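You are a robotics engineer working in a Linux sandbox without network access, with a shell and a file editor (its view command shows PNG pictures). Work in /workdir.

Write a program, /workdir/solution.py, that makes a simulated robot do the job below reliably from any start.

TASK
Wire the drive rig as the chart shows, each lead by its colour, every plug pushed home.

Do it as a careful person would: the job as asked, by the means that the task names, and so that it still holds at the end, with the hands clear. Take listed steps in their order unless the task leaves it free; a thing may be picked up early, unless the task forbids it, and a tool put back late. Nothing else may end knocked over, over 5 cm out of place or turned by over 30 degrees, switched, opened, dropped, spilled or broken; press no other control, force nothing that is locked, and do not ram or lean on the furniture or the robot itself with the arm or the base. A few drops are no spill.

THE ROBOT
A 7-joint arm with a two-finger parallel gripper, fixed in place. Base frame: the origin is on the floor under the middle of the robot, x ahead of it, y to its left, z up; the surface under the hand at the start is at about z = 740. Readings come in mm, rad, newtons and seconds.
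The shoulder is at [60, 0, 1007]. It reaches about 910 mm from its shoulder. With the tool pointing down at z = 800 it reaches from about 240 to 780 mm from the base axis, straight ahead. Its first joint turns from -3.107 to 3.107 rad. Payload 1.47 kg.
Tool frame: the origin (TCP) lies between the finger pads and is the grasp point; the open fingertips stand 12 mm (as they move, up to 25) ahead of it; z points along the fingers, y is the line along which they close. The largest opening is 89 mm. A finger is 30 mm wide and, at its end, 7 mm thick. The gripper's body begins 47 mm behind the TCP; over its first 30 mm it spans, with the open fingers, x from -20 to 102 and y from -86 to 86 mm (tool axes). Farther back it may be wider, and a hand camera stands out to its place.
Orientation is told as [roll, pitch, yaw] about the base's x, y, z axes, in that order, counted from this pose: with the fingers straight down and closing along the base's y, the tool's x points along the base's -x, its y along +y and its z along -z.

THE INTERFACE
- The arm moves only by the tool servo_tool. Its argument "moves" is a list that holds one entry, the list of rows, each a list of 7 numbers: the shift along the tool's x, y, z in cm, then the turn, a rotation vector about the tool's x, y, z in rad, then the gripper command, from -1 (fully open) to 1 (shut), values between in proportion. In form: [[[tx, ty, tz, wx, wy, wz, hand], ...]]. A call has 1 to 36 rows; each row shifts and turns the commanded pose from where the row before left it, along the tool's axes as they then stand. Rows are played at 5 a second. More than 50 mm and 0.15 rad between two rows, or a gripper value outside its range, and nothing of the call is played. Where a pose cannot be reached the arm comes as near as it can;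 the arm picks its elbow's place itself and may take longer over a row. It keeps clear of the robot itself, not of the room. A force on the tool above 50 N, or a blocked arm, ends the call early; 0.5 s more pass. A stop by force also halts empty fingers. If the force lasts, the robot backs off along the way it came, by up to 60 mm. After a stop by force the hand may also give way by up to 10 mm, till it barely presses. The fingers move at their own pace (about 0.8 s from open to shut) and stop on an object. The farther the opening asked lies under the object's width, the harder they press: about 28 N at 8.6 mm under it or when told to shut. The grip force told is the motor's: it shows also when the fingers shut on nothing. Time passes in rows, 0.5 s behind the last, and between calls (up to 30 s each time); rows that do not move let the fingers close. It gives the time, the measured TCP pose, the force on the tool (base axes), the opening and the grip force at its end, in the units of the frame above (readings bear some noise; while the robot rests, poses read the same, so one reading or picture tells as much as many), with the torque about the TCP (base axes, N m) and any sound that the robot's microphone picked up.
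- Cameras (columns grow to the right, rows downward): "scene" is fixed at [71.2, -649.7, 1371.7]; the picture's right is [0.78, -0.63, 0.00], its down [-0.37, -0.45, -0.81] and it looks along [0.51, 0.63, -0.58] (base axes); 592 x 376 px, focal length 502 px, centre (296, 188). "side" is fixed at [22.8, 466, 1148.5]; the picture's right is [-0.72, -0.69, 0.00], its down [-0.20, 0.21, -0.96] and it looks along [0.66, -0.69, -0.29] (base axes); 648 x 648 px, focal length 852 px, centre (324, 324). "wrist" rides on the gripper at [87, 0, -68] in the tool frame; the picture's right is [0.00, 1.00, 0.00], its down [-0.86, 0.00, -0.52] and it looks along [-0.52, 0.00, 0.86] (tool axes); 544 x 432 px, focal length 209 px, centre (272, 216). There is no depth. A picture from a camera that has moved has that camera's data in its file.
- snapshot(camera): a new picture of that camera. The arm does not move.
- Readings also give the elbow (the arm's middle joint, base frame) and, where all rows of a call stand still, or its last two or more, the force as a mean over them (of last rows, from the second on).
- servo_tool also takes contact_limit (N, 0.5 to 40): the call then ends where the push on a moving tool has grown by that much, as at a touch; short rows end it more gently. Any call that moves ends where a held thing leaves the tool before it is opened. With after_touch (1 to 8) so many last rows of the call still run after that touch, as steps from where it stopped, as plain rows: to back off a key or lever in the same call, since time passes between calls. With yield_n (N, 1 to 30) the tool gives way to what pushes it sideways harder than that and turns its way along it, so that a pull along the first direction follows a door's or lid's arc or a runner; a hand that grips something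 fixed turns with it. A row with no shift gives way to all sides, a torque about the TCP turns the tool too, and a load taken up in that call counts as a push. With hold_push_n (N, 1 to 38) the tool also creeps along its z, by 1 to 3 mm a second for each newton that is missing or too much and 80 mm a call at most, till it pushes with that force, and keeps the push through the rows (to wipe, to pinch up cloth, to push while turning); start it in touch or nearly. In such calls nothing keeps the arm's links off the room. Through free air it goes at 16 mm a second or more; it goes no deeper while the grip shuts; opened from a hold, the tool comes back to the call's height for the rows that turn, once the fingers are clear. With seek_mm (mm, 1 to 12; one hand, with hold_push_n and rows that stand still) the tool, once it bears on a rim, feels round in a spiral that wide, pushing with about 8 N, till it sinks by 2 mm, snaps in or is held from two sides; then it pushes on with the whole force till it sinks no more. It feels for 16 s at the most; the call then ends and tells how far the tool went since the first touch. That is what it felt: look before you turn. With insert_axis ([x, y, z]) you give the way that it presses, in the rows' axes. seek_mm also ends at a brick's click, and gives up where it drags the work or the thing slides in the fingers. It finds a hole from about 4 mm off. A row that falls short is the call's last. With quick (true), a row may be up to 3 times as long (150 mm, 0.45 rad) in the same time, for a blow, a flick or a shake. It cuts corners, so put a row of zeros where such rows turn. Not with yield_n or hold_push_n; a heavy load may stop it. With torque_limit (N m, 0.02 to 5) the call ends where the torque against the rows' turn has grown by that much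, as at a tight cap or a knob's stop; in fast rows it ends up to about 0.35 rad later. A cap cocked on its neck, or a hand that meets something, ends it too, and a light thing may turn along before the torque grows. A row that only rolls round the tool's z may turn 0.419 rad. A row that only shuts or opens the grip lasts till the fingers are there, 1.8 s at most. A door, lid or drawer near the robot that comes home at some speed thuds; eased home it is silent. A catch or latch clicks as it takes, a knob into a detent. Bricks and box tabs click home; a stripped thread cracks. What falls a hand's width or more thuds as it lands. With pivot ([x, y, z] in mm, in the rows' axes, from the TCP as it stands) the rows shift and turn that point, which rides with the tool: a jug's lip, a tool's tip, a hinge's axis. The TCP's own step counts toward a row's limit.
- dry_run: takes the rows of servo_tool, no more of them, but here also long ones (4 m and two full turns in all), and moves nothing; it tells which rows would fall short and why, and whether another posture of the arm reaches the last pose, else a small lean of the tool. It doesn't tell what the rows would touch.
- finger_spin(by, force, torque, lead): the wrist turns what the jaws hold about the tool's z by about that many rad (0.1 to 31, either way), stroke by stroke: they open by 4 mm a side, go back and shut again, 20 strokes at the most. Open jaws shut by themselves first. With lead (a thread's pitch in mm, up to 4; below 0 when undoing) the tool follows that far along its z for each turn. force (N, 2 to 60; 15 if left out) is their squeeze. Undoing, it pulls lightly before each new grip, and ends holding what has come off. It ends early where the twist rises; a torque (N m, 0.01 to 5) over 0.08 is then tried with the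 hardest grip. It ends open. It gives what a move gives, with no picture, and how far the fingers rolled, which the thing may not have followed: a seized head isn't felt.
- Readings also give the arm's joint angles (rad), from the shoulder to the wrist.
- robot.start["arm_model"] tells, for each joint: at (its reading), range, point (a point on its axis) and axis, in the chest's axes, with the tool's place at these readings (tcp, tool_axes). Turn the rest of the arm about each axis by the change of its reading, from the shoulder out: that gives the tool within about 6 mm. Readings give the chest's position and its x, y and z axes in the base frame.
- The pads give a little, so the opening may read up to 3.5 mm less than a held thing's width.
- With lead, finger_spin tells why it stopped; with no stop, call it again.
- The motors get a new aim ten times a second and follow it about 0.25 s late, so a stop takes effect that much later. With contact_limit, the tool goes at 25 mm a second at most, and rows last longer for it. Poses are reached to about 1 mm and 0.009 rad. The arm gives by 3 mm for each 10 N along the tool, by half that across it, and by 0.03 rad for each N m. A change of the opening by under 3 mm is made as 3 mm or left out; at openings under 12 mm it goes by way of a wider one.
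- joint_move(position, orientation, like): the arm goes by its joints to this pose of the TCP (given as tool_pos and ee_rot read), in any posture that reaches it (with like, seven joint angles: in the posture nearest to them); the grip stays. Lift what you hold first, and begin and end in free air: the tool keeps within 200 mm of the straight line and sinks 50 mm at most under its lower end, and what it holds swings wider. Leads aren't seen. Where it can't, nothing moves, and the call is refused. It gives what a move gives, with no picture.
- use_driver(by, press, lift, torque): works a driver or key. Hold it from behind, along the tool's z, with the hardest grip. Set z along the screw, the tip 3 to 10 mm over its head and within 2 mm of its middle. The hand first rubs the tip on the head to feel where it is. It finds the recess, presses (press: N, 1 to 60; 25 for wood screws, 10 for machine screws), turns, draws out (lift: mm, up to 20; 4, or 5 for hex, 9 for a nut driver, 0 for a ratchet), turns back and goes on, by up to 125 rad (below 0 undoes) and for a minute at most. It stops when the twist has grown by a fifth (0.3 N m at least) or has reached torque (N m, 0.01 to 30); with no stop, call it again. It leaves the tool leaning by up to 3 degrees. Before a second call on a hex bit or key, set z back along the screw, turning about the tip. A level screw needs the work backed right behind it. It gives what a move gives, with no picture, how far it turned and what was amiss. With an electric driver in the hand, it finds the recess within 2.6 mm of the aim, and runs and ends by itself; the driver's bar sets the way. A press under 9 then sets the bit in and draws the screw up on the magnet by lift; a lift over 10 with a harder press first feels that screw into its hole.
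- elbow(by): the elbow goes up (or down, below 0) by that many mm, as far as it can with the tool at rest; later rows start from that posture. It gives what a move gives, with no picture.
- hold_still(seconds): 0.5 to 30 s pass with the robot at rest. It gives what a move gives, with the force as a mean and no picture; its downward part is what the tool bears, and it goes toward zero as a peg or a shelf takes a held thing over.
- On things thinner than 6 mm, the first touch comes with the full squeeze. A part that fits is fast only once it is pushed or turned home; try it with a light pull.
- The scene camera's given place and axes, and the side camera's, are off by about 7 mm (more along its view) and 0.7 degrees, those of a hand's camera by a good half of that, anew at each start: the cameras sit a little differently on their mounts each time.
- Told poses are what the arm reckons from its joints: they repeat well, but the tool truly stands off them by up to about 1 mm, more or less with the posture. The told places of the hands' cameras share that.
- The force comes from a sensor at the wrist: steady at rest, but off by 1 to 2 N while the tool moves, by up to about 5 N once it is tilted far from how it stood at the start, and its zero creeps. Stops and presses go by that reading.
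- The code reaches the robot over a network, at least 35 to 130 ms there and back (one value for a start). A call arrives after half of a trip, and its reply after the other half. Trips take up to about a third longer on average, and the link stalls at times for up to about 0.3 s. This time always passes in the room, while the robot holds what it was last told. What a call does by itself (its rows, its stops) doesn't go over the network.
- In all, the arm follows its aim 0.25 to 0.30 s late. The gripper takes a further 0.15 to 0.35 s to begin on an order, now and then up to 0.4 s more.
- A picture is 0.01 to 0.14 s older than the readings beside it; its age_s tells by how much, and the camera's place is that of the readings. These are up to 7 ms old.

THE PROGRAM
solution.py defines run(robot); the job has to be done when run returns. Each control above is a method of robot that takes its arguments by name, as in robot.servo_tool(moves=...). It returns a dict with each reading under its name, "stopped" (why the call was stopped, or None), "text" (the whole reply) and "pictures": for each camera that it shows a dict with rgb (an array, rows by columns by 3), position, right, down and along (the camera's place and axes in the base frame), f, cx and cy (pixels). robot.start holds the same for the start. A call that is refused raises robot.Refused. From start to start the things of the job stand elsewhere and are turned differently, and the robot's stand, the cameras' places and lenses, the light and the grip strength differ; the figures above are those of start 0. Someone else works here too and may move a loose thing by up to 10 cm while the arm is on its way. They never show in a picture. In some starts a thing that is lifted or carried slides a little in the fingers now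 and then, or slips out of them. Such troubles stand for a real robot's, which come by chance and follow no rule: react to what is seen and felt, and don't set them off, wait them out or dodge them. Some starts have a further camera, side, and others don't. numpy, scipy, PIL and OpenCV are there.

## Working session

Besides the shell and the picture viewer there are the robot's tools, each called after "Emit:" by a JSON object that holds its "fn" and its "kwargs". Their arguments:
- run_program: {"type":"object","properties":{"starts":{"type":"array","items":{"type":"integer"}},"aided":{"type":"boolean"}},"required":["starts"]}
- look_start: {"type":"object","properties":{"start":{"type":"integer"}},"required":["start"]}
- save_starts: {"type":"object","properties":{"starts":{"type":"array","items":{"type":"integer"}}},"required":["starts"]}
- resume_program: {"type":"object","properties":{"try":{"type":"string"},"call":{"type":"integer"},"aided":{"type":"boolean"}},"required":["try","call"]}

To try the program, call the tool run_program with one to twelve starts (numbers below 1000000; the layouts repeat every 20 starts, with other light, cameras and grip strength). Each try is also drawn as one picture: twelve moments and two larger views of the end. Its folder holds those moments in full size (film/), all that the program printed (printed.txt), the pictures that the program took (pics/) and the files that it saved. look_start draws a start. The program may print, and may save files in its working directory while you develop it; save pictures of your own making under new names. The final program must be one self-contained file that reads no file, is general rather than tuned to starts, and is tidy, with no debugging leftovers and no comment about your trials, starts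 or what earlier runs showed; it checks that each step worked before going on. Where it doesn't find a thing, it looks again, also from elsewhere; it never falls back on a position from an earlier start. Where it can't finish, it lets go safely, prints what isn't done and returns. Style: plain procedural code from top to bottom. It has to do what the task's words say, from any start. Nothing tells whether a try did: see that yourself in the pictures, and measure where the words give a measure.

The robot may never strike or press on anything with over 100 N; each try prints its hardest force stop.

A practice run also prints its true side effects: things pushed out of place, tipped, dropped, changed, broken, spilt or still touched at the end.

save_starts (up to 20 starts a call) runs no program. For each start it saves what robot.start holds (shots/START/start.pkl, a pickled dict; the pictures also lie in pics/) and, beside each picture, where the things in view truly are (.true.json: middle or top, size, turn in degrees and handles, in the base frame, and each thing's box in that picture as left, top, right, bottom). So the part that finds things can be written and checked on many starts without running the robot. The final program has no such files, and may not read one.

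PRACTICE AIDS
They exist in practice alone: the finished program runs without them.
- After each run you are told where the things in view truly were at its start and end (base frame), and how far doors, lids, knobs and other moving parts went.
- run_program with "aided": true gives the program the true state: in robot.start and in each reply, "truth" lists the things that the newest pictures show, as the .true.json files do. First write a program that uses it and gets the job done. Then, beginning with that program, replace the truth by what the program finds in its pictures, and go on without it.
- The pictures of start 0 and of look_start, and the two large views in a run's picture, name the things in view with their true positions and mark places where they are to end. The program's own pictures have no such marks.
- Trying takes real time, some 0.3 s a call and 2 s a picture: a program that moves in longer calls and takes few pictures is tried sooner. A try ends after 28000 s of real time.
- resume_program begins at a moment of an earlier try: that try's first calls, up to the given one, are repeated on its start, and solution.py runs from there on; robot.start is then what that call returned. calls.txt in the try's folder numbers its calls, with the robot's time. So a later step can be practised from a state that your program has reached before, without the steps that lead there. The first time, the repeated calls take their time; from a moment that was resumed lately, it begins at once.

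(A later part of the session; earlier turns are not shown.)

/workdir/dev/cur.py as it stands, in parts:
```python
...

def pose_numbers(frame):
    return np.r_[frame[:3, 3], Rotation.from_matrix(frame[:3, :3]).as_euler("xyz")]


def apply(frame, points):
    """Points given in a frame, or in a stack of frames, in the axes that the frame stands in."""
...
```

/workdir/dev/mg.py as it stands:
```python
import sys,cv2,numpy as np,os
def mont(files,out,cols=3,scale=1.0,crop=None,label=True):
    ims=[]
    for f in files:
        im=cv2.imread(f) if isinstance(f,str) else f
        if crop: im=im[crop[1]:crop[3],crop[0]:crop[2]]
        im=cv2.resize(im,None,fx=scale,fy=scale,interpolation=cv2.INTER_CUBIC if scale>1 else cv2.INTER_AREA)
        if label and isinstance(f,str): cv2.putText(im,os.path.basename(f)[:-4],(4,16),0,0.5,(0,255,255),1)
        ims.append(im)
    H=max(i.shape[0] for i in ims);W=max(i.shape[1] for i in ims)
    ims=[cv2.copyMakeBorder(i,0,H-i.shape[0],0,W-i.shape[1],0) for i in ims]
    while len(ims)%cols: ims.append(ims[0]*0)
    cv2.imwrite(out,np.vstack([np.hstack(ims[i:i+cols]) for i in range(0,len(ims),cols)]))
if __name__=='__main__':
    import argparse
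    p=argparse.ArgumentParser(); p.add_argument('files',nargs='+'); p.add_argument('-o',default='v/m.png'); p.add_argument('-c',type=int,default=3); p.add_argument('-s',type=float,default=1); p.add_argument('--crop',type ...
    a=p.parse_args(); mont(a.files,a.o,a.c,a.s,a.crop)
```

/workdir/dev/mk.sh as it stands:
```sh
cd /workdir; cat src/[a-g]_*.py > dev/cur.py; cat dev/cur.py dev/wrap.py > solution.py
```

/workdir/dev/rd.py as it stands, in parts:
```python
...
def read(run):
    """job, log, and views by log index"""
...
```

```bash
cd /workdir && cat src/e_plug.py src/f_grasp.py
```

```text
# ---------------------------------------------------------------- seeing plugs

def plug_boxes(colour):
    """The body, the nose and the nose's tip."""
    body = np.array(BODY[colour]) / 2
    boxes = [[-body, body]]
    for length, width, height in NOSE[colour]:
        start = boxes[-1][1][0]
        boxes.append([(start, -width / 2, -height / 2), (start + length, width / 2, height / 2)])
    return np.array(boxes)


def nose_length(colour):
    return sum(length for length, _, _ in NOSE[colour])


def plug_edges(colour):
    """Points along a plug's edges, with the way each edge runs, its two faces, its radius and its part."""
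    axes, edges = np.eye(3), []
    for index, (low, high) in enumerate(plug_boxes(colour)[:1 if colour == "red" else None]):
        radius, part, counts = [(ROUNDING, "body", (7, 5, 4)), (0, "nose", (3, 4, 2)), (0, "nose", (0, 4, 0))][index]
        for along, first, second in product(range(3), (-1, 1), (-1, 1)):
            faces = first * axes[along - 1], second * axes[along - 2]
            if index < 2 or second > 0 and along == 2 or first > 0 and along == 1:
                for step in np.linspace(-1, 1, 2 * counts[along] + 1)[1::2]:
                    point = (low + high) / 2 + ((high - low) / 2 - radius) * (sum(faces) + step * axes[along])
                    edges.append((point, axes[along], *faces, radius, part))
    rods = [(-15.0, 3.7, "tail"), (-18.0, 3.2, "tail"), (-21.0, 2.7, "tail")]
    rods += [(x, 2.75, "nose") for x in (13.5, 15.5, 17.5, 19.5)] if colour == "red" else []
    for (x, radius, part), side in product(rods, (-1, 1)):
        edges.append((x * axes[0], side * axes[0], np.zeros(3), np.zeros(3), radius, part))
    if colour == "red":
        edges += [(19.75 * axes[0], side * axes[1], axes[0], -axes[0], 2.75, "nose") for side in (-1, 1)]
    return [np.array(column) for column in zip(*edges)]


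def outline_match(view, image, colour, edges, plugs, coarse):
    """For each pose of a plug, how well its edges lie on those of a picture (colours and colour map)."""
    points, along, face, other_face, radius, part = edges
    to_camera = inv(view.camera) @ plugs
    eye = inv(to_camera)[:, None, :3, 3]
    pixel = norm(eye, axis=-1, keepdims=True) / view.focal
    sight = unit(eye - points)
    across = np.cross(along, sight)
    length = norm(across, axis=-1)
    across = unit(across) * np.where((across * (face + other_face)).sum(-1, keepdims=True) < 0, -1, 1)
    facing, other_facing = (sight * face).sum(-1), (sight * other_face).sum(-1)
    rim, fold = facing * other_facing <= 0, ramp(np.minimum(facing, other_facing), 0.08, 0.3)
    spots = points + radius[:, None] * np.where(rim[..., None], across, unit(face + other_face))
    boxes = plug_boxes(colour)
    length *= (part == "body") | ~hidden(eye, spots, boxes[:1 if colour == "red" else None] + [[0.4], [-0.4]])

    def at(spots):
        return sample(image, to_pixels(view, apply(to_camera, spots)))

    def mean(values, weights):
        return (values * weights * length).sum(1) / ((weights * length).sum(1) + 1)

    reach = across * pixel
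    coloured = at(spots - 1.8 * reach)[..., 3] - at(spots + 2.8 * reach)[..., 3]
    body = at(grid([-9, -3, 3], [-3, 3], [0]))[..., 3].mean(1)
    nose = at(grid([19, 22], [0], [0]))[..., 3].mean(1)
    match = (mean(coloured, rim * (part == "body")) + 0.3 * mean(coloured, part == "tail")
             + 0.4 * (body - 1) - 0.25 * nose)
    if coarse:
        return match
    step = norm(at(spots - 0.7 * reach)[..., :3] - at(spots + 0.7 * reach)[..., :3], axis=-1)
    sharp = step / (step + 0.35)
    return (0.6 * match + mean(sharp * coloured.clip(0), rim * (part == "body"))
            + 0.7 * mean(sharp, (rim + fold) * (part == "nose"))
            + ((sharp - 0.25) * fold * length * (part == "body")).sum(1) / 30)


def plug_matcher(job, views, colour):
    """A function that tells how well plug poses agree with these views."""
    edges = plug_edges(colour)
    images = [np.dstack([view.rgb / np.median(view.rgb), colour_map(job, view, colour)]) for view in views]

    def match(plugs, coarse=False):
        return np.mean([outline_match(view, image, colour, edges, plugs, coarse)
                        for view, image in zip(views, images)], 0)
    return match


def fit_loose_plug(job, views, colour, near):
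    """The pose of the plug that lies near this point, and how well it matches."""
    match = plug_matcher(job, views, colour)
    corners = grid(*plug_boxes(colour)[0].T * 0.95)

    def score(numbers, coarse=False):
        plugs = pose(numbers[:, :3], numbers[:, 3:])
        height = apply(plugs, corners)[..., 2].min(1) - job.rig[2, 3]
        tilt = np.hypot(np.sin(2 * numbers[:, 3]) / 2, numbers[:, 4])
        return (match(plugs, coarse) + 0.05 * np.minimum(height + 0.5, 0)
                - 0.015 * np.log1p((tilt / 0.04) ** 2) - 0.03 * np.log1p(height ** 2)
                - 0.04 * np.sin(numbers[:, 3]) ** 2)

    random = np.random.default_rng(0)
    tries = random.normal([*near, 0, 0, 0], [3, 3, 3, 0.4, 0.3, 0], (3000, 6))
    tries[:, 5] = random.uniform(-np.pi, np.pi, len(tries))
    rough, _ = climb(lambda numbers: score(numbers, True), tries[np.argsort(-score(tries, True))[:5]],
                     (2, 2, 2, 0.3, 0.2, 0.2), 10, 50)
    starts = [[*rough[:3], roll, *rough[4:]] for roll in (-0.8, -0.4, 0, 0.4, 0.8, np.pi / 2)]
    best, _ = climb(score, starts, (0.8, 0.8, 1.2, 0.12, 0.12, 0.05), 22, 40)
    plug = pose(best[:3], best[3:])
    return plug, match(plug[None])[0]


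def fit_held_plug(job, view, colour, expected):
    """The pose of the plug in the tool's frame, and how well it matches."""
    match = plug_matcher(job, [view], colour)

    def held(numbers):
        return pose(expected[:3, 3] + numbers[..., :3]) @ pose((0, 0, 0), numbers[..., 3:] * [0, 1, 0]) @ (
            pose(-expected[:3, 3]) @ expected @ pose((0, 0, 0), numbers[..., 3:] * [1, 0, 1]))

    def score(numbers):
        doubt = np.log1p((numbers / [1.5, 1, 1.5, 0.1, 0.05, 0.03]) ** 2).sum(1)
        return match(view.tool @ held(numbers)) - 0.02 * doubt

    tries = np.random.default_rng(0).normal(0, [5, 0.7, 4, 0.15, 0.3, 0.03], (3000, 6))
    starts = np.r_[np.zeros((1, 6)), tries[np.argsort(-score(tries))[:4]]]
    best, _ = climb(score, starts, (1, 0.5, 1, 0.08, 0.06, 0.02), 25, 50)
    return held(best), match(view.tool @ held(best[None]))[0]


def spot_plugs(job, views, colour):
    """Points where the views show a patch of this colour as thick as a plug that isn't plugged in yet."""
    depths = [cv2.distanceTransform(np.uint8(colour_map(job, view, colour) > 0.5), cv2.DIST_L2, 5) for view in views]
    view, to_rig, spots = views[0], inv(job.rig), []
    eye = apply(to_rig, view.camera[:3, 3])
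    smooth = cv2.GaussianBlur(depths[0], (0, 0), 1.5)
    for row, column in np.argwhere((smooth == cv2.dilate(smooth, np.ones((9, 9)))) & (smooth > 1.3)):
        way = (to_rig @ view.camera)[:3, :3] @ rays(view, np.array([column, row], float))
        if way[2] > -0.3:
            continue
        line = eye + np.outer((np.arange(7, 110, 2.0) - eye[2]) / way[2], way)
        if any(norm(line - seat(name)[:3, 3], axis=1).min() < 14 for name in plugged_ends(job, colour)):
            continue
        line = line[~hidden(eye, line, UNITS) & (np.abs(line[:, :2] - [100, 40]) < [300, 520]).all(1)]
        if job.chart is not None and len(line):
            line = line[box_distance(apply(inv(job.chart) @ job.rig, line), job.chart_box) > 3]
        if len(line):
            points = apply(job.rig, line if len(views) > 1 else line[:1])
            thickness = np.min([(sample(depth, project(each, points)) - 1) * apply(inv(each.camera), points)[:, 2]
                                / each.focal for each, depth in zip(views, depths)], 0)
            best = np.argmax(thickness - 0.01 * points[:, 2])
            if 4 < thickness[best] < 18 and all(norm(points[best] - other) > 15 for other in spots):
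                spots.append(points[best])
    return spots


def seat(name):
    """The pose, in the rig's frame, of a plug that is home in this socket."""
    return pose((-12.5, SOCKETS[name][0], SOCKET_Z))


def plugged_ends(job, colour):
    return job.plugged & set(WIRING[colour])


# ---------------------------------------------------------------- finding and gripping a plug

def tip_depth(opening):
    """How far the fingertips stand ahead of the tool's origin."""
    return FINGER_TIP - 13 * (opening / FULL_OPENING) ** 3


def hand_points(opening):
    """Points on the outside of the hand and wrist, in the tool's frame."""
    half = opening / 2
    boxes = [((-15, side * half, top), (15, side * (half + out), bottom)) for side in (-1, 1)
             for out, top, bottom in ((7, 13, tip_depth(opening)), (12, -12, 13), (25, -24, -12))]
    boxes += [((-10, -half - 39, -33), (10, half + 39, -24)), ((-10, -half - 52, -60), (10, half + 52, -33)),
              ((-26, -52, -100), (26, 52, -45)), ((-37, -52, -160), (37, 52, -100)),
              ((-56, -25, -125), (-26, 25, -82)), ((76, -14, -103), (110, 14, -60)),
              ((26, -14, -150), (100, 14, -95)), ((-45, -45, -300), (45, 45, -160))]
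    points = []
    for low, high in np.array(boxes, float):
        spacing = 7 if high[2] > -50 else 14
        solid = grid(*(np.linspace(a, b, int(abs(b - a) / spacing) + 2) for a, b in zip(low, high)))
        points.append(solid[(np.isclose(solid, low) | np.isclose(solid, high)).any(1)])
    return np.concatenate(points)


def clearance(job, tool, points, but=None):
    """How far these points of the hand stay from the rig, its plugs (but one), the chart and the table."""
    local = apply(inv(job.rig) @ tool, points)
    plugs = [seat(name)[:3, 3] + box for name in job.plugged - {but}
             for box in ([[-14, -10, -7], [12, 10, 7]], [[-32, -4, -4], [0, 4, 4]])]
    room = min(box_distance(local, [*UNITS, *plugs]).min(), local[points[:, 2] < 0, 2].min() - 3)
    if job.chart is not None:
        room = min(room, box_distance(apply(inv(job.chart) @ tool, points), job.chart_box).min() - 3)
    return room


def reachable(job, path):
    """Whether the arm can follow a path that begins at the tool."""
    reply = job.robot.dry_run(moves=[rows_along(job, path[:-1:len(path) // 30 + 1] + path[-1:])])
    return "short by" not in reply["text"]


def look_closely(job, point):
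    """Two near views of a point, from well apart."""
    hand, options = hand_points(32), []
    lens = job.lens.mount
    for yaw, tilt, way, height in product((np.pi, np.pi / 2, -np.pi / 2), (0, 0.35), range(8), (165, 205, 250)):
        tool = job.rig @ hand_pose((0, 0, 0), yaw) @ pose(angles=(0, tilt, 0))
        eye = point + [65 * np.cos(way * np.pi / 4), 65 * np.sin(way * np.pi / 4), height]
        tool[:3, 3] = eye - tool[:3, :3] @ lens[:3, 3]
        around = point + grid([-18, 18], [-18, 18], [0])
        pixels = to_pixels(job.lens, apply(inv(tool @ lens), around))
        if within_reach(tool) and (pixels > 20).all() and (pixels < job.lens.centre * [1.9, 1.1]).all():
            local = apply(inv(job.rig), np.r_[[eye], around])
            covered = hidden(local[0], local[1:][box_distance(local[1:], UNITS) > 0], UNITS).sum()
            cost = 0.002 * height + 0.2 * covered + 0.05 * (yaw != np.pi) + job.random.uniform(0, 0.1)
            if clearance(job, tool, hand) > 20:
                options.append((tool, unit(eye - point), yaw, cost))
    pair = min(combinations(options, 2), default=[], key=lambda two: (
        two[0][3] + two[1][3] + 0.1 * (two[0][2] != two[1][2]) - 1.5 * norm(two[0][1] - two[1][1])))
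    return [look_from(job, tool) for tool, *_ in sorted(pair, key=lambda one: norm(one[0][:3, 3] - job.tool[:3, 3]))]


def in_sight(job, tool, plug):
    """Whether no unit stands between a plug and the camera, with the tool at this pose."""
    local = apply(inv(job.rig), np.r_[[(tool @ job.lens.mount)[:3, 3]], apply(plug, grid([-12, 12], [-6, 6], [0]))])
    return not hidden(local[0], local[1:], UNITS).any()


def find_plug(job, colour, order):
    """A loose plug of this colour and the views that show it. Of two, it is the one just put down, whose cord
    lies on top, else the one nearer the rig, which the other would drag against a unit. Order -1 reverses that."""
    def rank(point):
        local = apply(inv(job.rig), point)
        distance = box_distance(local, UNITS) if job.put_down is None else norm(point - job.put_down)
        return order * distance + 3 * max(0, local[2] - 20)

    stations = [job.rig @ hand_pose((x, y, 200), np.pi, (0, lean, 0))
                for x, lean in ((-105, 0), (70, -0.35)) for y in (-350, -140, 130, 350)]
    stations += [job.rig @ hand_pose((-20, y, 230), 0.6) for y in (-150, 150)]
    last_seen = job.last_seen.get(colour, job.rig[:3, 3])
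    for station in sorted(stations, key=lambda tool: norm(tool[:2, 3] + job.rig[:2, 0] * 50 - last_seen[:2])):
        spots = spot_plugs(job, [look_from(job, station)], colour)
        for spot in sorted(spots, key=rank)[:3]:
            views = look_closely(job, spot)
            nearby = [point for point in spot_plugs(job, views, colour) if norm(point - spot) < 100] if views else []
            for point in sorted(nearby, key=rank)[:3] + [spot] * bool(views):
                plug, match = fit_loose_plug(job, views, colour, point)
                if match > GOOD_MATCH and box_distance(apply(inv(job.rig), plug[:3, 3]), UNITS) > 2:
                    job.last_seen[colour] = plug[:3, 3]
                    find_chart(job, views)
                    return plug, views
    return None, []


def bare_table(job, views, points):
    """How surely these points of the table are seen to be bare, from 0 to 1."""
    return np.max([sample(colour_map(job, view, "table"), project(view, points)) for view in views], 0)


def upright(colour, plug):
    """The same plug described with a broad face up; a round plug has four of them."""
    turns = np.arange(0, 4, 1 if colour == "red" else 2) * np.pi / 2
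    return max((plug @ pose(angles=(turn, 0, 0)) for turn in turns), key=lambda frame: frame[2, 2])


def home_pose(job, name, held):
    """Where the tool stands when the plug that it holds is home."""
    return job.rig @ seat(name) @ inv(held)


def fits_in(job, colour, name, held, part=0.45):
    """Whether the hand has room to push this part of the plug's nose into its socket, held as it is."""
    tool = shifted(home_pose(job, name, held), (part - 1) * nose_length(colour) * job.rig[:3, 0])
    return within_reach(tool) and clearance(job, tool, hand_points(BODY[colour][1] + 9), name) > 1


def above_table(job, tool, opening):
    """The pose drawn back along the fingers as far as keeps their tips off the table."""
    tips = apply(tool, grid([-15, 15], [-opening / 2 - 7, opening / 2 + 7], [tip_depth(opening - 10)]))
    return tool @ pose((0, 0, max(0, job.rig[2, 3] + 1 - tips[:, 2].min()) / tool[2, 2]))


def side_grips(job, colour, plug):
    """Grips across a plug's body: (awkwardness, tool pose, opening, whether a broad face is toward the hand)."""
    for face in range(4):
        turned = plug @ pose(angles=(face * np.pi / 2, 0, 0))
        if turned[2, 2] < 0.3 and abs(plug[2, 0]) < 0.7:
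            continue
        width, height = BODY[colour][1:] if face % 2 == 0 else BODY[colour][:0:-1]
        sides = apply(turned, grid(range(-11, 12, 2), [-width / 2, width / 2], np.arange(-6, 7) * height / 14))
        for roll, pitch, back in product(np.arange(-6, 7) * 0.087, np.arange(-8, 9) * 0.087, (5, 9, 13)):
            opening = width + 10 + 8 * abs(roll)
            tool = turned @ pose((-back, 0, 0), (np.pi + roll, 0, 0)) @ pose(angles=(0, pitch, 0)) @ pose((0, 0, -18))
            lean = np.arccos(-tool[2, 2])
            if lean < 0.8:
                tool = above_table(job, tool, opening)
                local = apply(inv(tool), sides)
                cover = ((abs(local[:, 0]) < 15) & (local[:, 2] < FINGER_TIP)).mean()
                if cover > 0.25:
                    cost = (roll / 0.12) ** 2 + (pitch / 0.35) ** 2 + lean ** 2 + 5 * (1 - cover)
                    yield cost, tool, opening, face % 2 == 0 or colour == "red"


def end_grips(job, colour, plug):
    """Grips more or less along a plug, which have room next to a unit but only serve to move it.
    The rear finger stands beside the cord or, less surely, on it."""
    corners = np.concatenate([grid(*box.T) for box in plug_boxes(colour)])
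    styles = [(side * slant, side * (12.5 * slant - 19), False) for side in (-1, 1) for slant in (0.2, 0.32, 0.45)]
    styles += product(np.arange(-6, 7) * 0.18, (-7, 0, 7), [True])
    leans = grid(np.arange(-2, 3) * 0.12, [-0.16, 0, 0.16], [0])
    for (slant, aside, on_cord), lean, flip in product(styles, leans, (-1, 1)):
        jaws = pose(plug[:3, 3], (0, 0, heading(plug) + slant))
        along = apply(inv(jaws) @ plug, np.r_[corners, grid([-22.5 * on_cord], [-3, 3], [0])])[:, 0]
        opening = np.ptp(along) + 11
        tool = jaws @ pose(((along.min() + along.max()) / 2, 0, -2.5 if on_cord else -6), lean)
        tool = above_table(job, tool @ hand_pose((0, aside, tip_depth(opening - 10)), flip * np.pi / 2), opening)
        cost = 4 + min(abs(slant), 0.3) + 0.15 * abs(aside) if on_cord else 1 + 8 * abs(abs(slant) - 0.32)
        cost += norm(lean / [0.15, 0.1, 1]) ** 2 + 30 * plug[2, 0] ** 2
        yield cost + (not in_sight(job, shifted(tool, (0, 0, 45)), plug)), tool, opening, False


def footprint(job, tool, opening):
    """Points of the table under the open fingertips."""
    across = opening / 2 + np.arange(0, 9, 2)
    tips = apply(tool, grid(range(-16, 17, 2), np.r_[across, -across], [tip_depth(opening)]))
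    return tips * [1, 1, 0] + [0, 0, job.rig[2, 3]]


def plan_grasps(job, colour, name, plug, views, patience):
    """Grips on a plug that keep the hand clear, best first: (rank, tool pose, opening, whether it can plug in).
    The patience is how much more awkward a grip may be if it saves putting the plug down first."""
    options = [*side_grips(job, colour, plug), *end_grips(job, colour, plug)]
    bare = bare_table(job, views, np.array([footprint(job, tool, opening) for _, tool, opening, _ in options]))
    costs = [cost + 16 * (1 + job.misses) * np.sqrt(max(0, 0.998 - part.mean())) + patience * (not usable)
             for (cost, *_, usable), part in zip(options, bare)]
    grasps = []
    for index in np.argsort(costs):
        _, tool, opening, usable = options[index]
        if len(grasps) >= 6 and costs[index] > grasps[5][0]:
            break
        above = tool @ pose((0, 0, -20))
        stops, hand = (tool, above, shifted(above, (0, 0, 45))), hand_points(opening)
        room = min(clearance(job, stop, hand) for stop in stops) if all(map(within_reach, stops)) else 0
        if room > 1.5:
            cramped = usable and not fits_in(job, colour, name, held_pose(colour, tool, plug), 0.6)
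            rank = costs[index] + (max(0, 8 - room) / 2.5) ** 2 + patience * cramped
            grasps = sorted(grasps + [(rank, tool, opening, usable and not cramped)], key=lambda grasp: grasp[0])
    return grasps[:6]


def held_pose(colour, tool, plug):
    """The plug's pose in the tool's frame, with a broad face toward the hand."""
    flip = pose(angles=(np.pi, 0, 0))
    return flip @ upright(colour, flip @ inv(tool) @ plug)


def holding(job):
    return job.grip == 1 and job.reading["gripper_width"] > 11


def let_go(job):
    """Open a little and draw the fingers back along themselves."""
    set_opening(job, max(job.reading["gripper_width"], 15) + 10)
    move(job, job.tool @ pose((-1.5, 0, -30)), 15)


def settled(job, colour, plug):
    """The pose in the tool's frame that a plug takes as the fingers shut on it."""
    held = held_pose(colour, job.tool, plug)
    slack = BODY[colour][1] - job.reading["gripper_width"]
    if slack > -7:  # it lies across the fingers
        if abs(slack) < 0.4 if abs(held[1, 2]) > 0.7 else slack > 0.5:  # they are on its other two faces
            held = held_pose(colour, job.tool, plug @ pose(angles=(np.pi / 2, 0, 0)))
        held[:3, :3] = pose(angles=(0, 0, np.pi * (held[0, 0] < 0) - heading(held)))[:3, :3] @ held[:3, :3]
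        held[1, 3] = 0
    return held


def pick_up(job, colour, name, plug, views, patience):
    """Grip the plug after a last look at it. Return its pose in the tool's frame and whether the grip
    will do for plugging in, or None."""
    for last_look in (True, False):
        for _, tool, opening, usable in plan_grasps(job, colour, name, plug, views, patience):
            above = tool @ pose((0, 0, -20))
            lookout = shifted(above, (0, 0, 25))
            near = norm(inv(job.tool) @ lookout - np.eye(4), axis=0) < [0.7, 0.7, 0.7, 30]
            approach = path_between(job.tool, lookout, 10) if near.all() else route(job, lookout, TRAVEL_HEIGHT, 30)
            if reachable(job, approach + [above, tool]):
                break
        else:
            return None
        job.grip = 1 - 2 * opening / FULL_OPENING
        if not follow(job, approach):
            return None
        if last_look and in_sight(job, job.tool, plug):
            views = views + [look(job)]
            plug, _ = fit_loose_plug(job, views, colour, plug[:3, 3])
            if plug_matcher(job, views[-1:], colour)(plug[None])[0] < 0.6 * GOOD_MATCH:
                return None
    if not move(job, above, 10, 6):
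        return None
    glide(job, above, tool, 4, 5)
    if norm(job.tool[:3, 3] - tool[:3, 3]) > 7:
        return None
    set_opening(job, 0)
    if not holding(job) or job.reading["gripper_width"] > opening - 3:
        let_go(job)
        return None
    return settled(job, colour, plug), usable
```

```bash
cd /workdir && cat src/g_job.py; cat dev/rd.py | head -20
```

```text
# ---------------------------------------------------------------- plugging in

def gap_to_panel(job, colour, name):
    """How far the plug in this socket stands out, seen from above; None if there is none."""
    view = look_from(job, job.rig @ hand_pose((-110, SOCKETS[name][0], 130), np.pi))
    match = plug_matcher(job, [view], colour)

    def score(numbers):
        doubt = np.square(numbers[:, 1:] / [1.5, 1]).sum(1)
        return match(job.rig @ seat(name) @ pose(numbers * [-1, 1, 1])) - 0.03 * doubt

    tries = grid(np.arange(-1, nose_length(colour), 0.5), [-1, 0, 1], [0])
    best, quality = climb(score, tries[np.argsort(-score(tries))[:2]], (0.5, 0.5, 0.5), 12, 30)
    return best[0] if quality > 0.5 * GOOD_MATCH else None


def pushing_force(job):
    return -np.dot(job.reading["contact_force"], job.rig[:3, 0])


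def push(job, name, distance):
    """Push the held plug along its socket, or pull it, giving way to the sides."""
    path = path_between(job.tool, shifted(job.tool, distance * job.rig[:3, 0]), 2.5)
    limit = float(np.clip(38 - pushing_force(job), 8, 32))
    note(job, job.robot.servo_tool(moves=[rows_along(job, path)], yield_n=1.5, contact_limit=limit))
    if heard(job, "snap"):
        job.snapped.add(name)


def push_home(job, name, home):
    """Push the plug in, harder step by step, until it snaps; then ease off. Return the hardest push."""
    hardest = 0
    for step in range(6):
        left = (home[:3, 3] - job.tool[:3, 3]) @ job.rig[:3, 0]
        if heard(job, "snap") or hardest > (18 if name in job.snapped else 33) or left < -5 or not holding(job):
            break
        push(job, name, 4 if step and pushing_force(job) > 10 else max(left, 0) + 9)
        hardest = max(hardest, pushing_force(job))
    for _ in range(5):
        if pushing_force(job) > 4.5:
            push(job, name, -ARM_GIVE / 2 * pushing_force(job))
    return hardest


def insert(job, colour, name, held):
    """Bring the held plug into its socket and push it home; False if it doesn't enter."""
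    home, way, nose = shifted(home_pose(job, name, held), job.aim_error), job.rig[:3, 0], nose_length(colour)

    def at_depth(depth):
        return shifted(home, (depth - nose) * way)

    def depth():
        return nose + (job.tool[:3, 3] - home[:3, 3]) @ way

    if not (move(job, at_depth(-12), 10, 10) and move(job, at_depth(-5), 4, 10)):
        return False
    if not glide(job, at_depth(-4), at_depth(9), 2, 9) and depth() < 5 and holding(job):
        rim = depth()
        note(job, job.robot.servo_tool(moves=[[[0, 0, 0, 0, 0, 0, job.grip]] * 3], hold_push_n=12, seek_mm=6,
                                       insert_axis=(way @ job.tool[:3, :3]).tolist()))
        if depth() < max(rim + 2, 2.5):
            move(job, shifted(job.tool, -18 * way), 5)
            return False
    if heard(job, "snap"):
        job.snapped.add(name)
    hardest = push_home(job, name, home)
    if name in job.snapped:
        job.aim_error += 0.5 * np.clip((job.tool[:3, 3] - home[:3, 3]) * [0, 0, 1], -2, 2)
    elif hardest < 8:
        move(job, shifted(job.tool, -30 * way), 5)
        return False
    return holding(job)


def carry(job, goal, low=95):
    """Carry the held plug over whatever is in the way; where its cord catches, go on higher up."""
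    hand = np.r_[hand_points(job.reading["gripper_width"]), grid([-25, 30], [0], [30])]
    room = [clearance(job, stop, hand) for stop in route(job, goal, low, 20)]
    clear = min(room) > min(room[0], room[-1], 25) - 2
    for height, limit in ((low if clear else CARRY_HEIGHT, 7), (175, 9), (200, 10), (150, 12), (215, 14)):
        if follow(job, route(job, goal, height, 10), limit) or not holding(job):
            break
    return holding(job) and norm(job.tool[:3, 3] - goal[:3, 3]) < 10


def follow_cord(job, plug):
    """Take a plug from behind the rig to the gap that its cord runs toward, so that the cord wraps no unit."""
    local = inv(job.rig) @ plug
    gaps = [y for y in GAPS if 40 < (local[1, 3] - y) * np.sign(local[1, 0]) < 200]
    if local[0, 3] > 70 and abs(local[1, 0]) > 0.5 and gaps:
        over_gap = job.tool.copy()
        over_gap[:3, 3] = apply(job.rig, (50, min(gaps, key=lambda y: abs(y - local[1, 3])), CARRY_HEIGHT + 15))
        carry(job, over_gap)


def straighten_cord(job, name, held):
    """Draw the held plug away from this socket along the front of the rig, so that their cord sheds its kinks."""
    y = SOCKETS[name][0]
    plug = job.rig @ pose((-100, y - np.sign(y) * (CORD_REACH - 110), 65), (0, 0, -np.sign(y) * np.pi / 2))
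    tool = pose(angles=(0, 0, heading(plug) - heading(job.tool @ held))) @ job.tool
    tool = shifted(tool, plug[:3, 3] - (tool @ held)[:3, 3])
    if carry(job, tool):
        move(job, shifted(tool, 130 * plug[:3, 0]), 5, 3)


def resting_places(job, colour, plug):
    """Poses on the table near a plug that is held up, best first: bare, and where its cord would trail slackly."""
    here = inv(job.rig) @ plug
    shifts = grid(range(-165, 166, 15), range(-165, 166, 15), [0])
    spots = here[:3, 3] * [1, 1, 0] + shifts
    trail = shifts + 80 * here[:3, 0]
    swings = np.array([0, -0.5, 0.5, -1, 1])[:, None]
    yaws = np.arctan2(trail[:, 1], trail[:, 0]) + swings
    places = job.rig @ pose(np.tile(spots, (len(swings), 1)), yaws.reshape(-1, 1) * [0, 0, 1])
    bare = bare_table(job, job.recent_views, apply(places, grid(range(-32, 29, 4), range(-24, 25, 4), [0]))).mean(1)
    costs = (0.012 * norm(shifts, axis=1) - 0.004 * shifts @ here[:3, 0] + 0.6 * swings ** 2
             + 0.2 * wrap(yaws - heading(here)) ** 2 + 0.06 * np.maximum(0, -100 - spots[:, 0]))
    costs = np.where(box_distance(spots, UNITS) > 60, costs, np.inf).ravel() + 10 * (1 - bare)
    for name in plugged_ends(job, colour):
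        span = norm(apply(inv(job.rig) @ places, [TAIL])[:, 0] - apply(seat(name), TAIL), axis=1)
        costs[span + 80 * np.tile(spots[:, 0] > 0, len(swings)) > CORD_REACH] = np.inf  # longer over the rig
    return places[np.argsort(costs)[:np.isfinite(costs).sum()]] @ pose((0, 0, 7))


def lay_down(job, colour, held):
    """Put the held plug down where it is easy to grip, as flat as the hand allows."""
    roll = np.arctan2(held[2, 1], -held[2, 2])
    on_side = abs(roll) > 1
    left = 0.85 * np.sign(roll) - roll if on_side else -roll / 2
    if on_side and plugged_ends(job, colour):  # a kink in the cord would roll the plug back
        straighten_cord(job, min(plugged_ends(job, colour)), held)
    look(job)
    hand, empty_hand = hand_points(job.reading["gripper_width"] + 10), hand_points(30)

    def lowered(tool):
        height = min(apply(tool, hand)[:, 2].min() - 1 - 3 * on_side, (tool @ held)[2, 3] - 8)
        return shifted(tool, (0, 0, job.rig[2, 3] - height))

    rolls = [left]
    if abs(left) > 0.55:  # it may be turned either way, and its cord's twist may undo one of them
        job.roll_way *= -1
        rolls = [left, np.pi - left][::int(job.roll_way * np.sign(left))]
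    for angle, place in product(rolls + [-roll], resting_places(job, colour, job.tool @ held)):
        tool = lowered(place @ pose(angles=(angle, 0, 0)) @ inv(held))
        next_grip = place @ hand_pose((-5, 0, 19), np.pi)
        if (within_reach(tool) and within_reach(next_grip) and abs(wrist_angle(tool) - wrist_angle(job.tool)) < 2
                and clearance(job, shifted(tool, (0, 0, 5)), hand) > 8 and clearance(job, next_grip, empty_hand) > 8):
            carry(job, shifted(tool, (0, 0, 25)), 55)
            break
    move(job, lowered(job.tool), 4, 4)
    job.last_seen[colour] = job.put_down = (job.tool @ held)[:3, 3]
    let_go(job)


def deliver(job, colour, name, held):
    """Take the held plug to its socket and plug it in; failing that, lay it down for a better grip."""
    for _ in range(2):
        before = shifted(home_pose(job, name, held), -(nose_length(colour) + 24) * job.rig[:3, 0] + [0, 0, 25])
        if not fits_in(job, colour, name, held) or not carry(job, before):
            break
        held, match = fit_held_plug(job, look(job), colour, held)
        if match < 0.75 * GOOD_MATCH or not fits_in(job, colour, name, held):
            break
        if insert(job, colour, name, held):
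            job.plugged.add(name)
            job.doubted.discard(name)
            return let_go(job)
    if holding(job):
        lay_down(job, colour, held)
    else:
        job.last_seen[colour] = job.tool[:3, 3]


def fetch(job, colour, name, attempt):
    """One go at bringing a loose plug into this socket. Where that keeps failing,
    the lead's other plug is taken, or the plug is moved elsewhere first."""
    plug, views = find_plug(job, colour, -1 if job.misses % 4 == 2 or not job.misses and attempt % 4 == 3 else 1)
    patience = -5 if job.misses % 4 == 3 else 5 + 3 * min(attempt, 4)
    grip = None if plug is None else pick_up(job, colour, name, plug, views, patience)
    if grip is None:
        job.misses += 1
        return
    held, usable = grip
    job.misses, job.put_down = 0, None
    move(job, job.tool @ pose((0, 0, -20)), 5, 8)
    if not usable:
        return lay_down(job, colour, held)
    if plugged_ends(job, colour):
        follow_cord(job, plug)
    deliver(job, colour, name, held)


def press_in(job, colour, name, gap):
    """Grip a plug that stands out of its socket by this gap and push it home; if it never snaps, plug it in anew."""
    held = pose((7, 0, 16), (np.pi, 0, 0))
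    home = home_pose(job, name, held)
    tool = shifted(home, -gap * job.rig[:3, 0])
    set_opening(job, BODY[colour][1] + 10)
    if travel(job, shifted(tool, (0, 0, 40))) and move(job, tool, 4, 6):
        set_opening(job, 0)
        push_home(job, name, home)
        job.doubted.discard(name)
    if name in job.snapped or not holding(job):
        return let_go(job)
    push(job, name, -nose_length(colour) - 12)
    job.plugged.discard(name)
    deliver(job, colour, name, held)


def connect(job, colour, name):
    """Work on one socket until its plug has snapped home and is seen there; True if it was so from the first."""
    job.misses, job.put_down, pressed = 0, None, False
    for attempt in range(12):
        ease_posture(job)
        gap = gap_to_panel(job, colour, name) if name in job.plugged else None
        if gap is None:
            job.plugged.discard(name)
            job.snapped.discard(name)
            pressed = False
            fetch(job, colour, name, attempt)
        elif name in job.snapped - job.doubted and gap < (3.5 if pressed else 2.5):
            return attempt == 0
        else:
            if pressed:  # and that didn't help
                job.snapped.discard(name)
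            pressed = True
            press_in(job, colour, name, gap)
    job.snapped.discard(name)
    return False


def tidy_cords(job):
    """Draw any loop of cord that reaches over to the robot's stand aside with the fingertips."""
    edge = grid(np.arange(STAND_FRONT - 25, STAND_FRONT + 8), np.arange(*STAND_SIDES), [TABLE_Z + 3])
    for _ in range(4):
        view = look_from(job, hand_pose((260, np.mean(STAND_SIDES), TABLE_Z + 200), np.pi, (0, 0.3, 0)))
        cords = np.max([colour_map(job, view, colour) for colour in WIRING], 0)
        ys = edge[sample(cords, project(view, edge)) > 0.7, 1]
        if len(ys) < 40:
            return
        y = np.median(ys)
        inside = hand_pose((STAND_FRONT + 60, y, TABLE_Z + FINGER_TIP + 3), np.pi / 2, (0, 0.25, 0))
        set_opening(job, 0)
        if travel(job, shifted(inside, (0, 0, 50))):
            move(job, inside, 5, 3)
            move(job, shifted(job.tool, (20, np.copysign(125, y - np.mean(STAND_SIDES)), 0)), 4, 2)
            move(job, shifted(job.tool, (0, 0, 60)), 10)
        set_opening(job, 30)


def new_job(robot):
    job = SimpleNamespace(robot=robot, grip=-1.0, mount_error=np.eye(4), colour_cast=np.zeros(2),
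                          rig=pose((0, 0, TABLE_Z)), chart=None, plugged=set(), snapped=set(), doubted=set(),
                          last_seen={}, put_down=None, roll_way=1,
                          recent_views=[], misses=0, aim_error=np.zeros(3), random=np.random.default_rng(0))
    note(job, robot.start)
    return job


def measure_scene(job):
    """Find the rig, calibrate the camera on it, and note the chart and the leads."""
    if not find_rig(job):
        return False
    views = survey(job)
    calibrate(job, views)
    job.rig, match = fit_sockets(job, views[:4])
    job.lens = SimpleNamespace(mount=inv(views[0].tool) @ views[0].camera, focal=views[0].focal, centre=views[0].centre)
    measure_colour_cast(job, views, apply(job.rig, grid(range(-150, 220, 10), range(-300, 400, 10), [0])))
    find_chart(job, views[4:])
    for colour in WIRING:
        spots = [spot for view in views for spot in spot_plugs(job, [view], colour)]
        if spots:
            job.last_seen[colour] = np.median(spots, 0)
    return match > 0.25


def wire_rig(job, ends):
    """Connect every end, and go over them all again until a round finds nothing to mend."""
    if not (measure_scene(job) or measure_scene(job)):
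        print("The rig was not found.")
        return
    set_opening(job, 30)
    for _ in range(3):
        if all([connect(job, colour, name) for colour, name in ends]):
            break
        tidy_cords(job)
    travel(job, job.rig @ hand_pose((-60, 0, 260), np.pi))


def give_up(job):
    """Set down whatever is held and lift the hand clear."""
    if holding(job):
        move(job, shifted(job.tool, (0, 0, TABLE_Z + FINGER_TIP - job.tool[2, 3])), 5, 4)
        let_go(job)
    move(job, shifted(job.tool, (0, 0, 80)), 10, 10)


def run(robot):
    job = new_job(robot)
    ends = [(colour, name) for colour, names in WIRING.items() for name in names]
    try:
        wire_rig(job, ends)
    except robot.Refused as refusal:
        print("The robot refused a call:", refusal)
        give_up(job)
    missing = [f"{colour} into {name}" for colour, name in ends if name not in job.snapped]
    print("Not done: " + ", ".join(missing) + "." if missing else "All four leads are plugged in.")
import sys,pickle,glob,cv2,numpy as np; sys.path.insert(0,'dev')
from cur import *
from mg import mont
np.set_printoptions(suppress=True,precision=3,linewidth=200)
def read(run):
    """job, log, and views by log index"""
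    L,j=pickle.load(open(f'runs/{run}/log.pkl','rb'))
    job=new_job(SimpleNamespace(start=L[0][2])); vars(job).update(j)
    files=[f for f in sorted(glob.glob(f'runs/{run}/pics/*_wrist.png'),key=lambda f:int(f.split('/')[-1].split('_')[0]))][1:]
    V={}; k=0
    for i,(n,a,r) in enumerate(L):
        if n[0]=='#': continue
        if 'tool_pos' in r: note(job,r)
        if n=='snapshot' and 'wrist' in r['pictures']:
            p=dict(r['pictures']['wrist']); p['rgb']=cv2.imread(files[k])[...,::-1]; v=make_view(job,p); v.file=files[k]; v.truth=r.get('truth'); v.n=i; v.width=job.reading['gripper_width']; V[i]=v; k+=1
    v=next(iter(V.values())); job.lens=SimpleNamespace(mount=inv(v.tool)@v.camera,focal=v.focal,centre=v.centre)
    return job,L,V
def bgr(v): return np.ascontiguousarray(v.rgb[...,::-1]).astype(np.uint8)
def overlay(v,colour,T,s=5,half=36,centre=None,gam=0.75):
    c=np.round(project(v,T[:3,3] if centre is None else centre)).astype(int)
```

```bash
cd /workdir && python3 - <<'E'
import re
p='src/a_head.py'; s=open(p).read()
old='''def pose_numbers(frame):
    return np.r_[frame[:3, 3], Rotation.from_matrix(frame[:3, :3]).as_euler("xyz")]


'''
assert old in s
open(p,'w').write(s.replace(old,''))
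p='dev/rd.py'; s=open(p).read()
s=s.replace("from mg import mont\n","from mg import mont\n"+old.rstrip()+"\n",1)
open(p,'w').write(s)
E
grep -n pose_numbers dev/wrap.py; sh dev/mk.sh && cp dev/cur.py solution.py && python3 -c "
import ast;t=ast.parse(open('solution.py').read())
import collections
names=collections.Counter(n.id for n in ast.walk(t) if isinstance(n,ast.Name))
print([f.name for f in t.body if isinstance(f,ast.FunctionDef) and names[f.name]==0])
print([x.id for f in t.body if isinstance(f,ast.Assign) for x in ast.walk(f.targets[0]) if isinstance(x,ast.Name) and names[x.id]<2])
" ; python3 -m pyflakes solution.py 2>&1 | head; grep -n -i "truth\|open(\|pickle\|debug\|print(" solution.py; wc solution.py; awk 'length>120' solution.py | wc -l; md5sum solution.py; grep -n -B3 -A1 "^# ------" solution.py | head -60
```

```text
['run']
[]
python3.13: No module named pyflakes
807:def footprint(job, tool, opening):
818:    bare = bare_table(job, views, np.array([footprint(job, tool, opening) for _, tool, opening, _ in options]))
1174:        print("The rig was not found.")
1198:        print("The robot refused a call:", refusal)
1201:    print("Not done: " + ", ".join(missing) + "." if missing else "All four leads are plugged in.")
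 1201  7655 57737 solution.py
0
8e2826f4bd37ed4568993e6d73ee0ec8  solution.py
62-TABLE_CHROMA = np.array([-0.21, 0.2])
63-
64-
65:# ---------------------------------------------------------------- geometry
66-
--
131-    return mean[np.argmax(scores)], scores.max()
132-
133-
134:# ---------------------------------------------------------------- moving the arm
135-
--
253-    note(job, job.robot.servo_tool(moves=[[[0, 0, 0, 0, 0, 0, job.grip]] * 2]))
254-
255-
256:# ---------------------------------------------------------------- pictures
257-
--
334-    job.colour_cast = np.nan_to_num(typical - TABLE_CHROMA)
335-
336-
337:# ---------------------------------------------------------------- the rig and the chart
338-
--
482-        job.chart_box = np.array([[[0, foot[0, 1] - 40, -50], [200, foot[-1, 1] + 40, CHART_HEIGHT]]])
483-
484-
485:# ---------------------------------------------------------------- seeing plugs
486-
--
643-    return job.plugged & set(WIRING[colour])
644-
645-
646:# ---------------------------------------------------------------- finding and gripping a plug
647-
--
892-        let_go(job)
893-        return None
894-    return settled(job, colour, plug), usable
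895:# ---------------------------------------------------------------- plugging in
896-
```

```bash
cd /workdir && printf '\n\n' >> src/f_grasp.py && sh dev/mk.sh && cp dev/cur.py solution.py && sed -n 892,900p solution.py && python3 -c "import solution" && md5sum solution.py && rm -rf __pycache__ && cp solution.py dev/final_v1.py
```

```text
        let_go(job)
        return None
    return settled(job, colour, plug), usable


# ---------------------------------------------------------------- plugging in

def gap_to_panel(job, colour, name):
    """How far the plug in this socket stands out, seen from above; None if there is none."""
ccc8d6a0127b5f40d21192370d229917  solution.py
```

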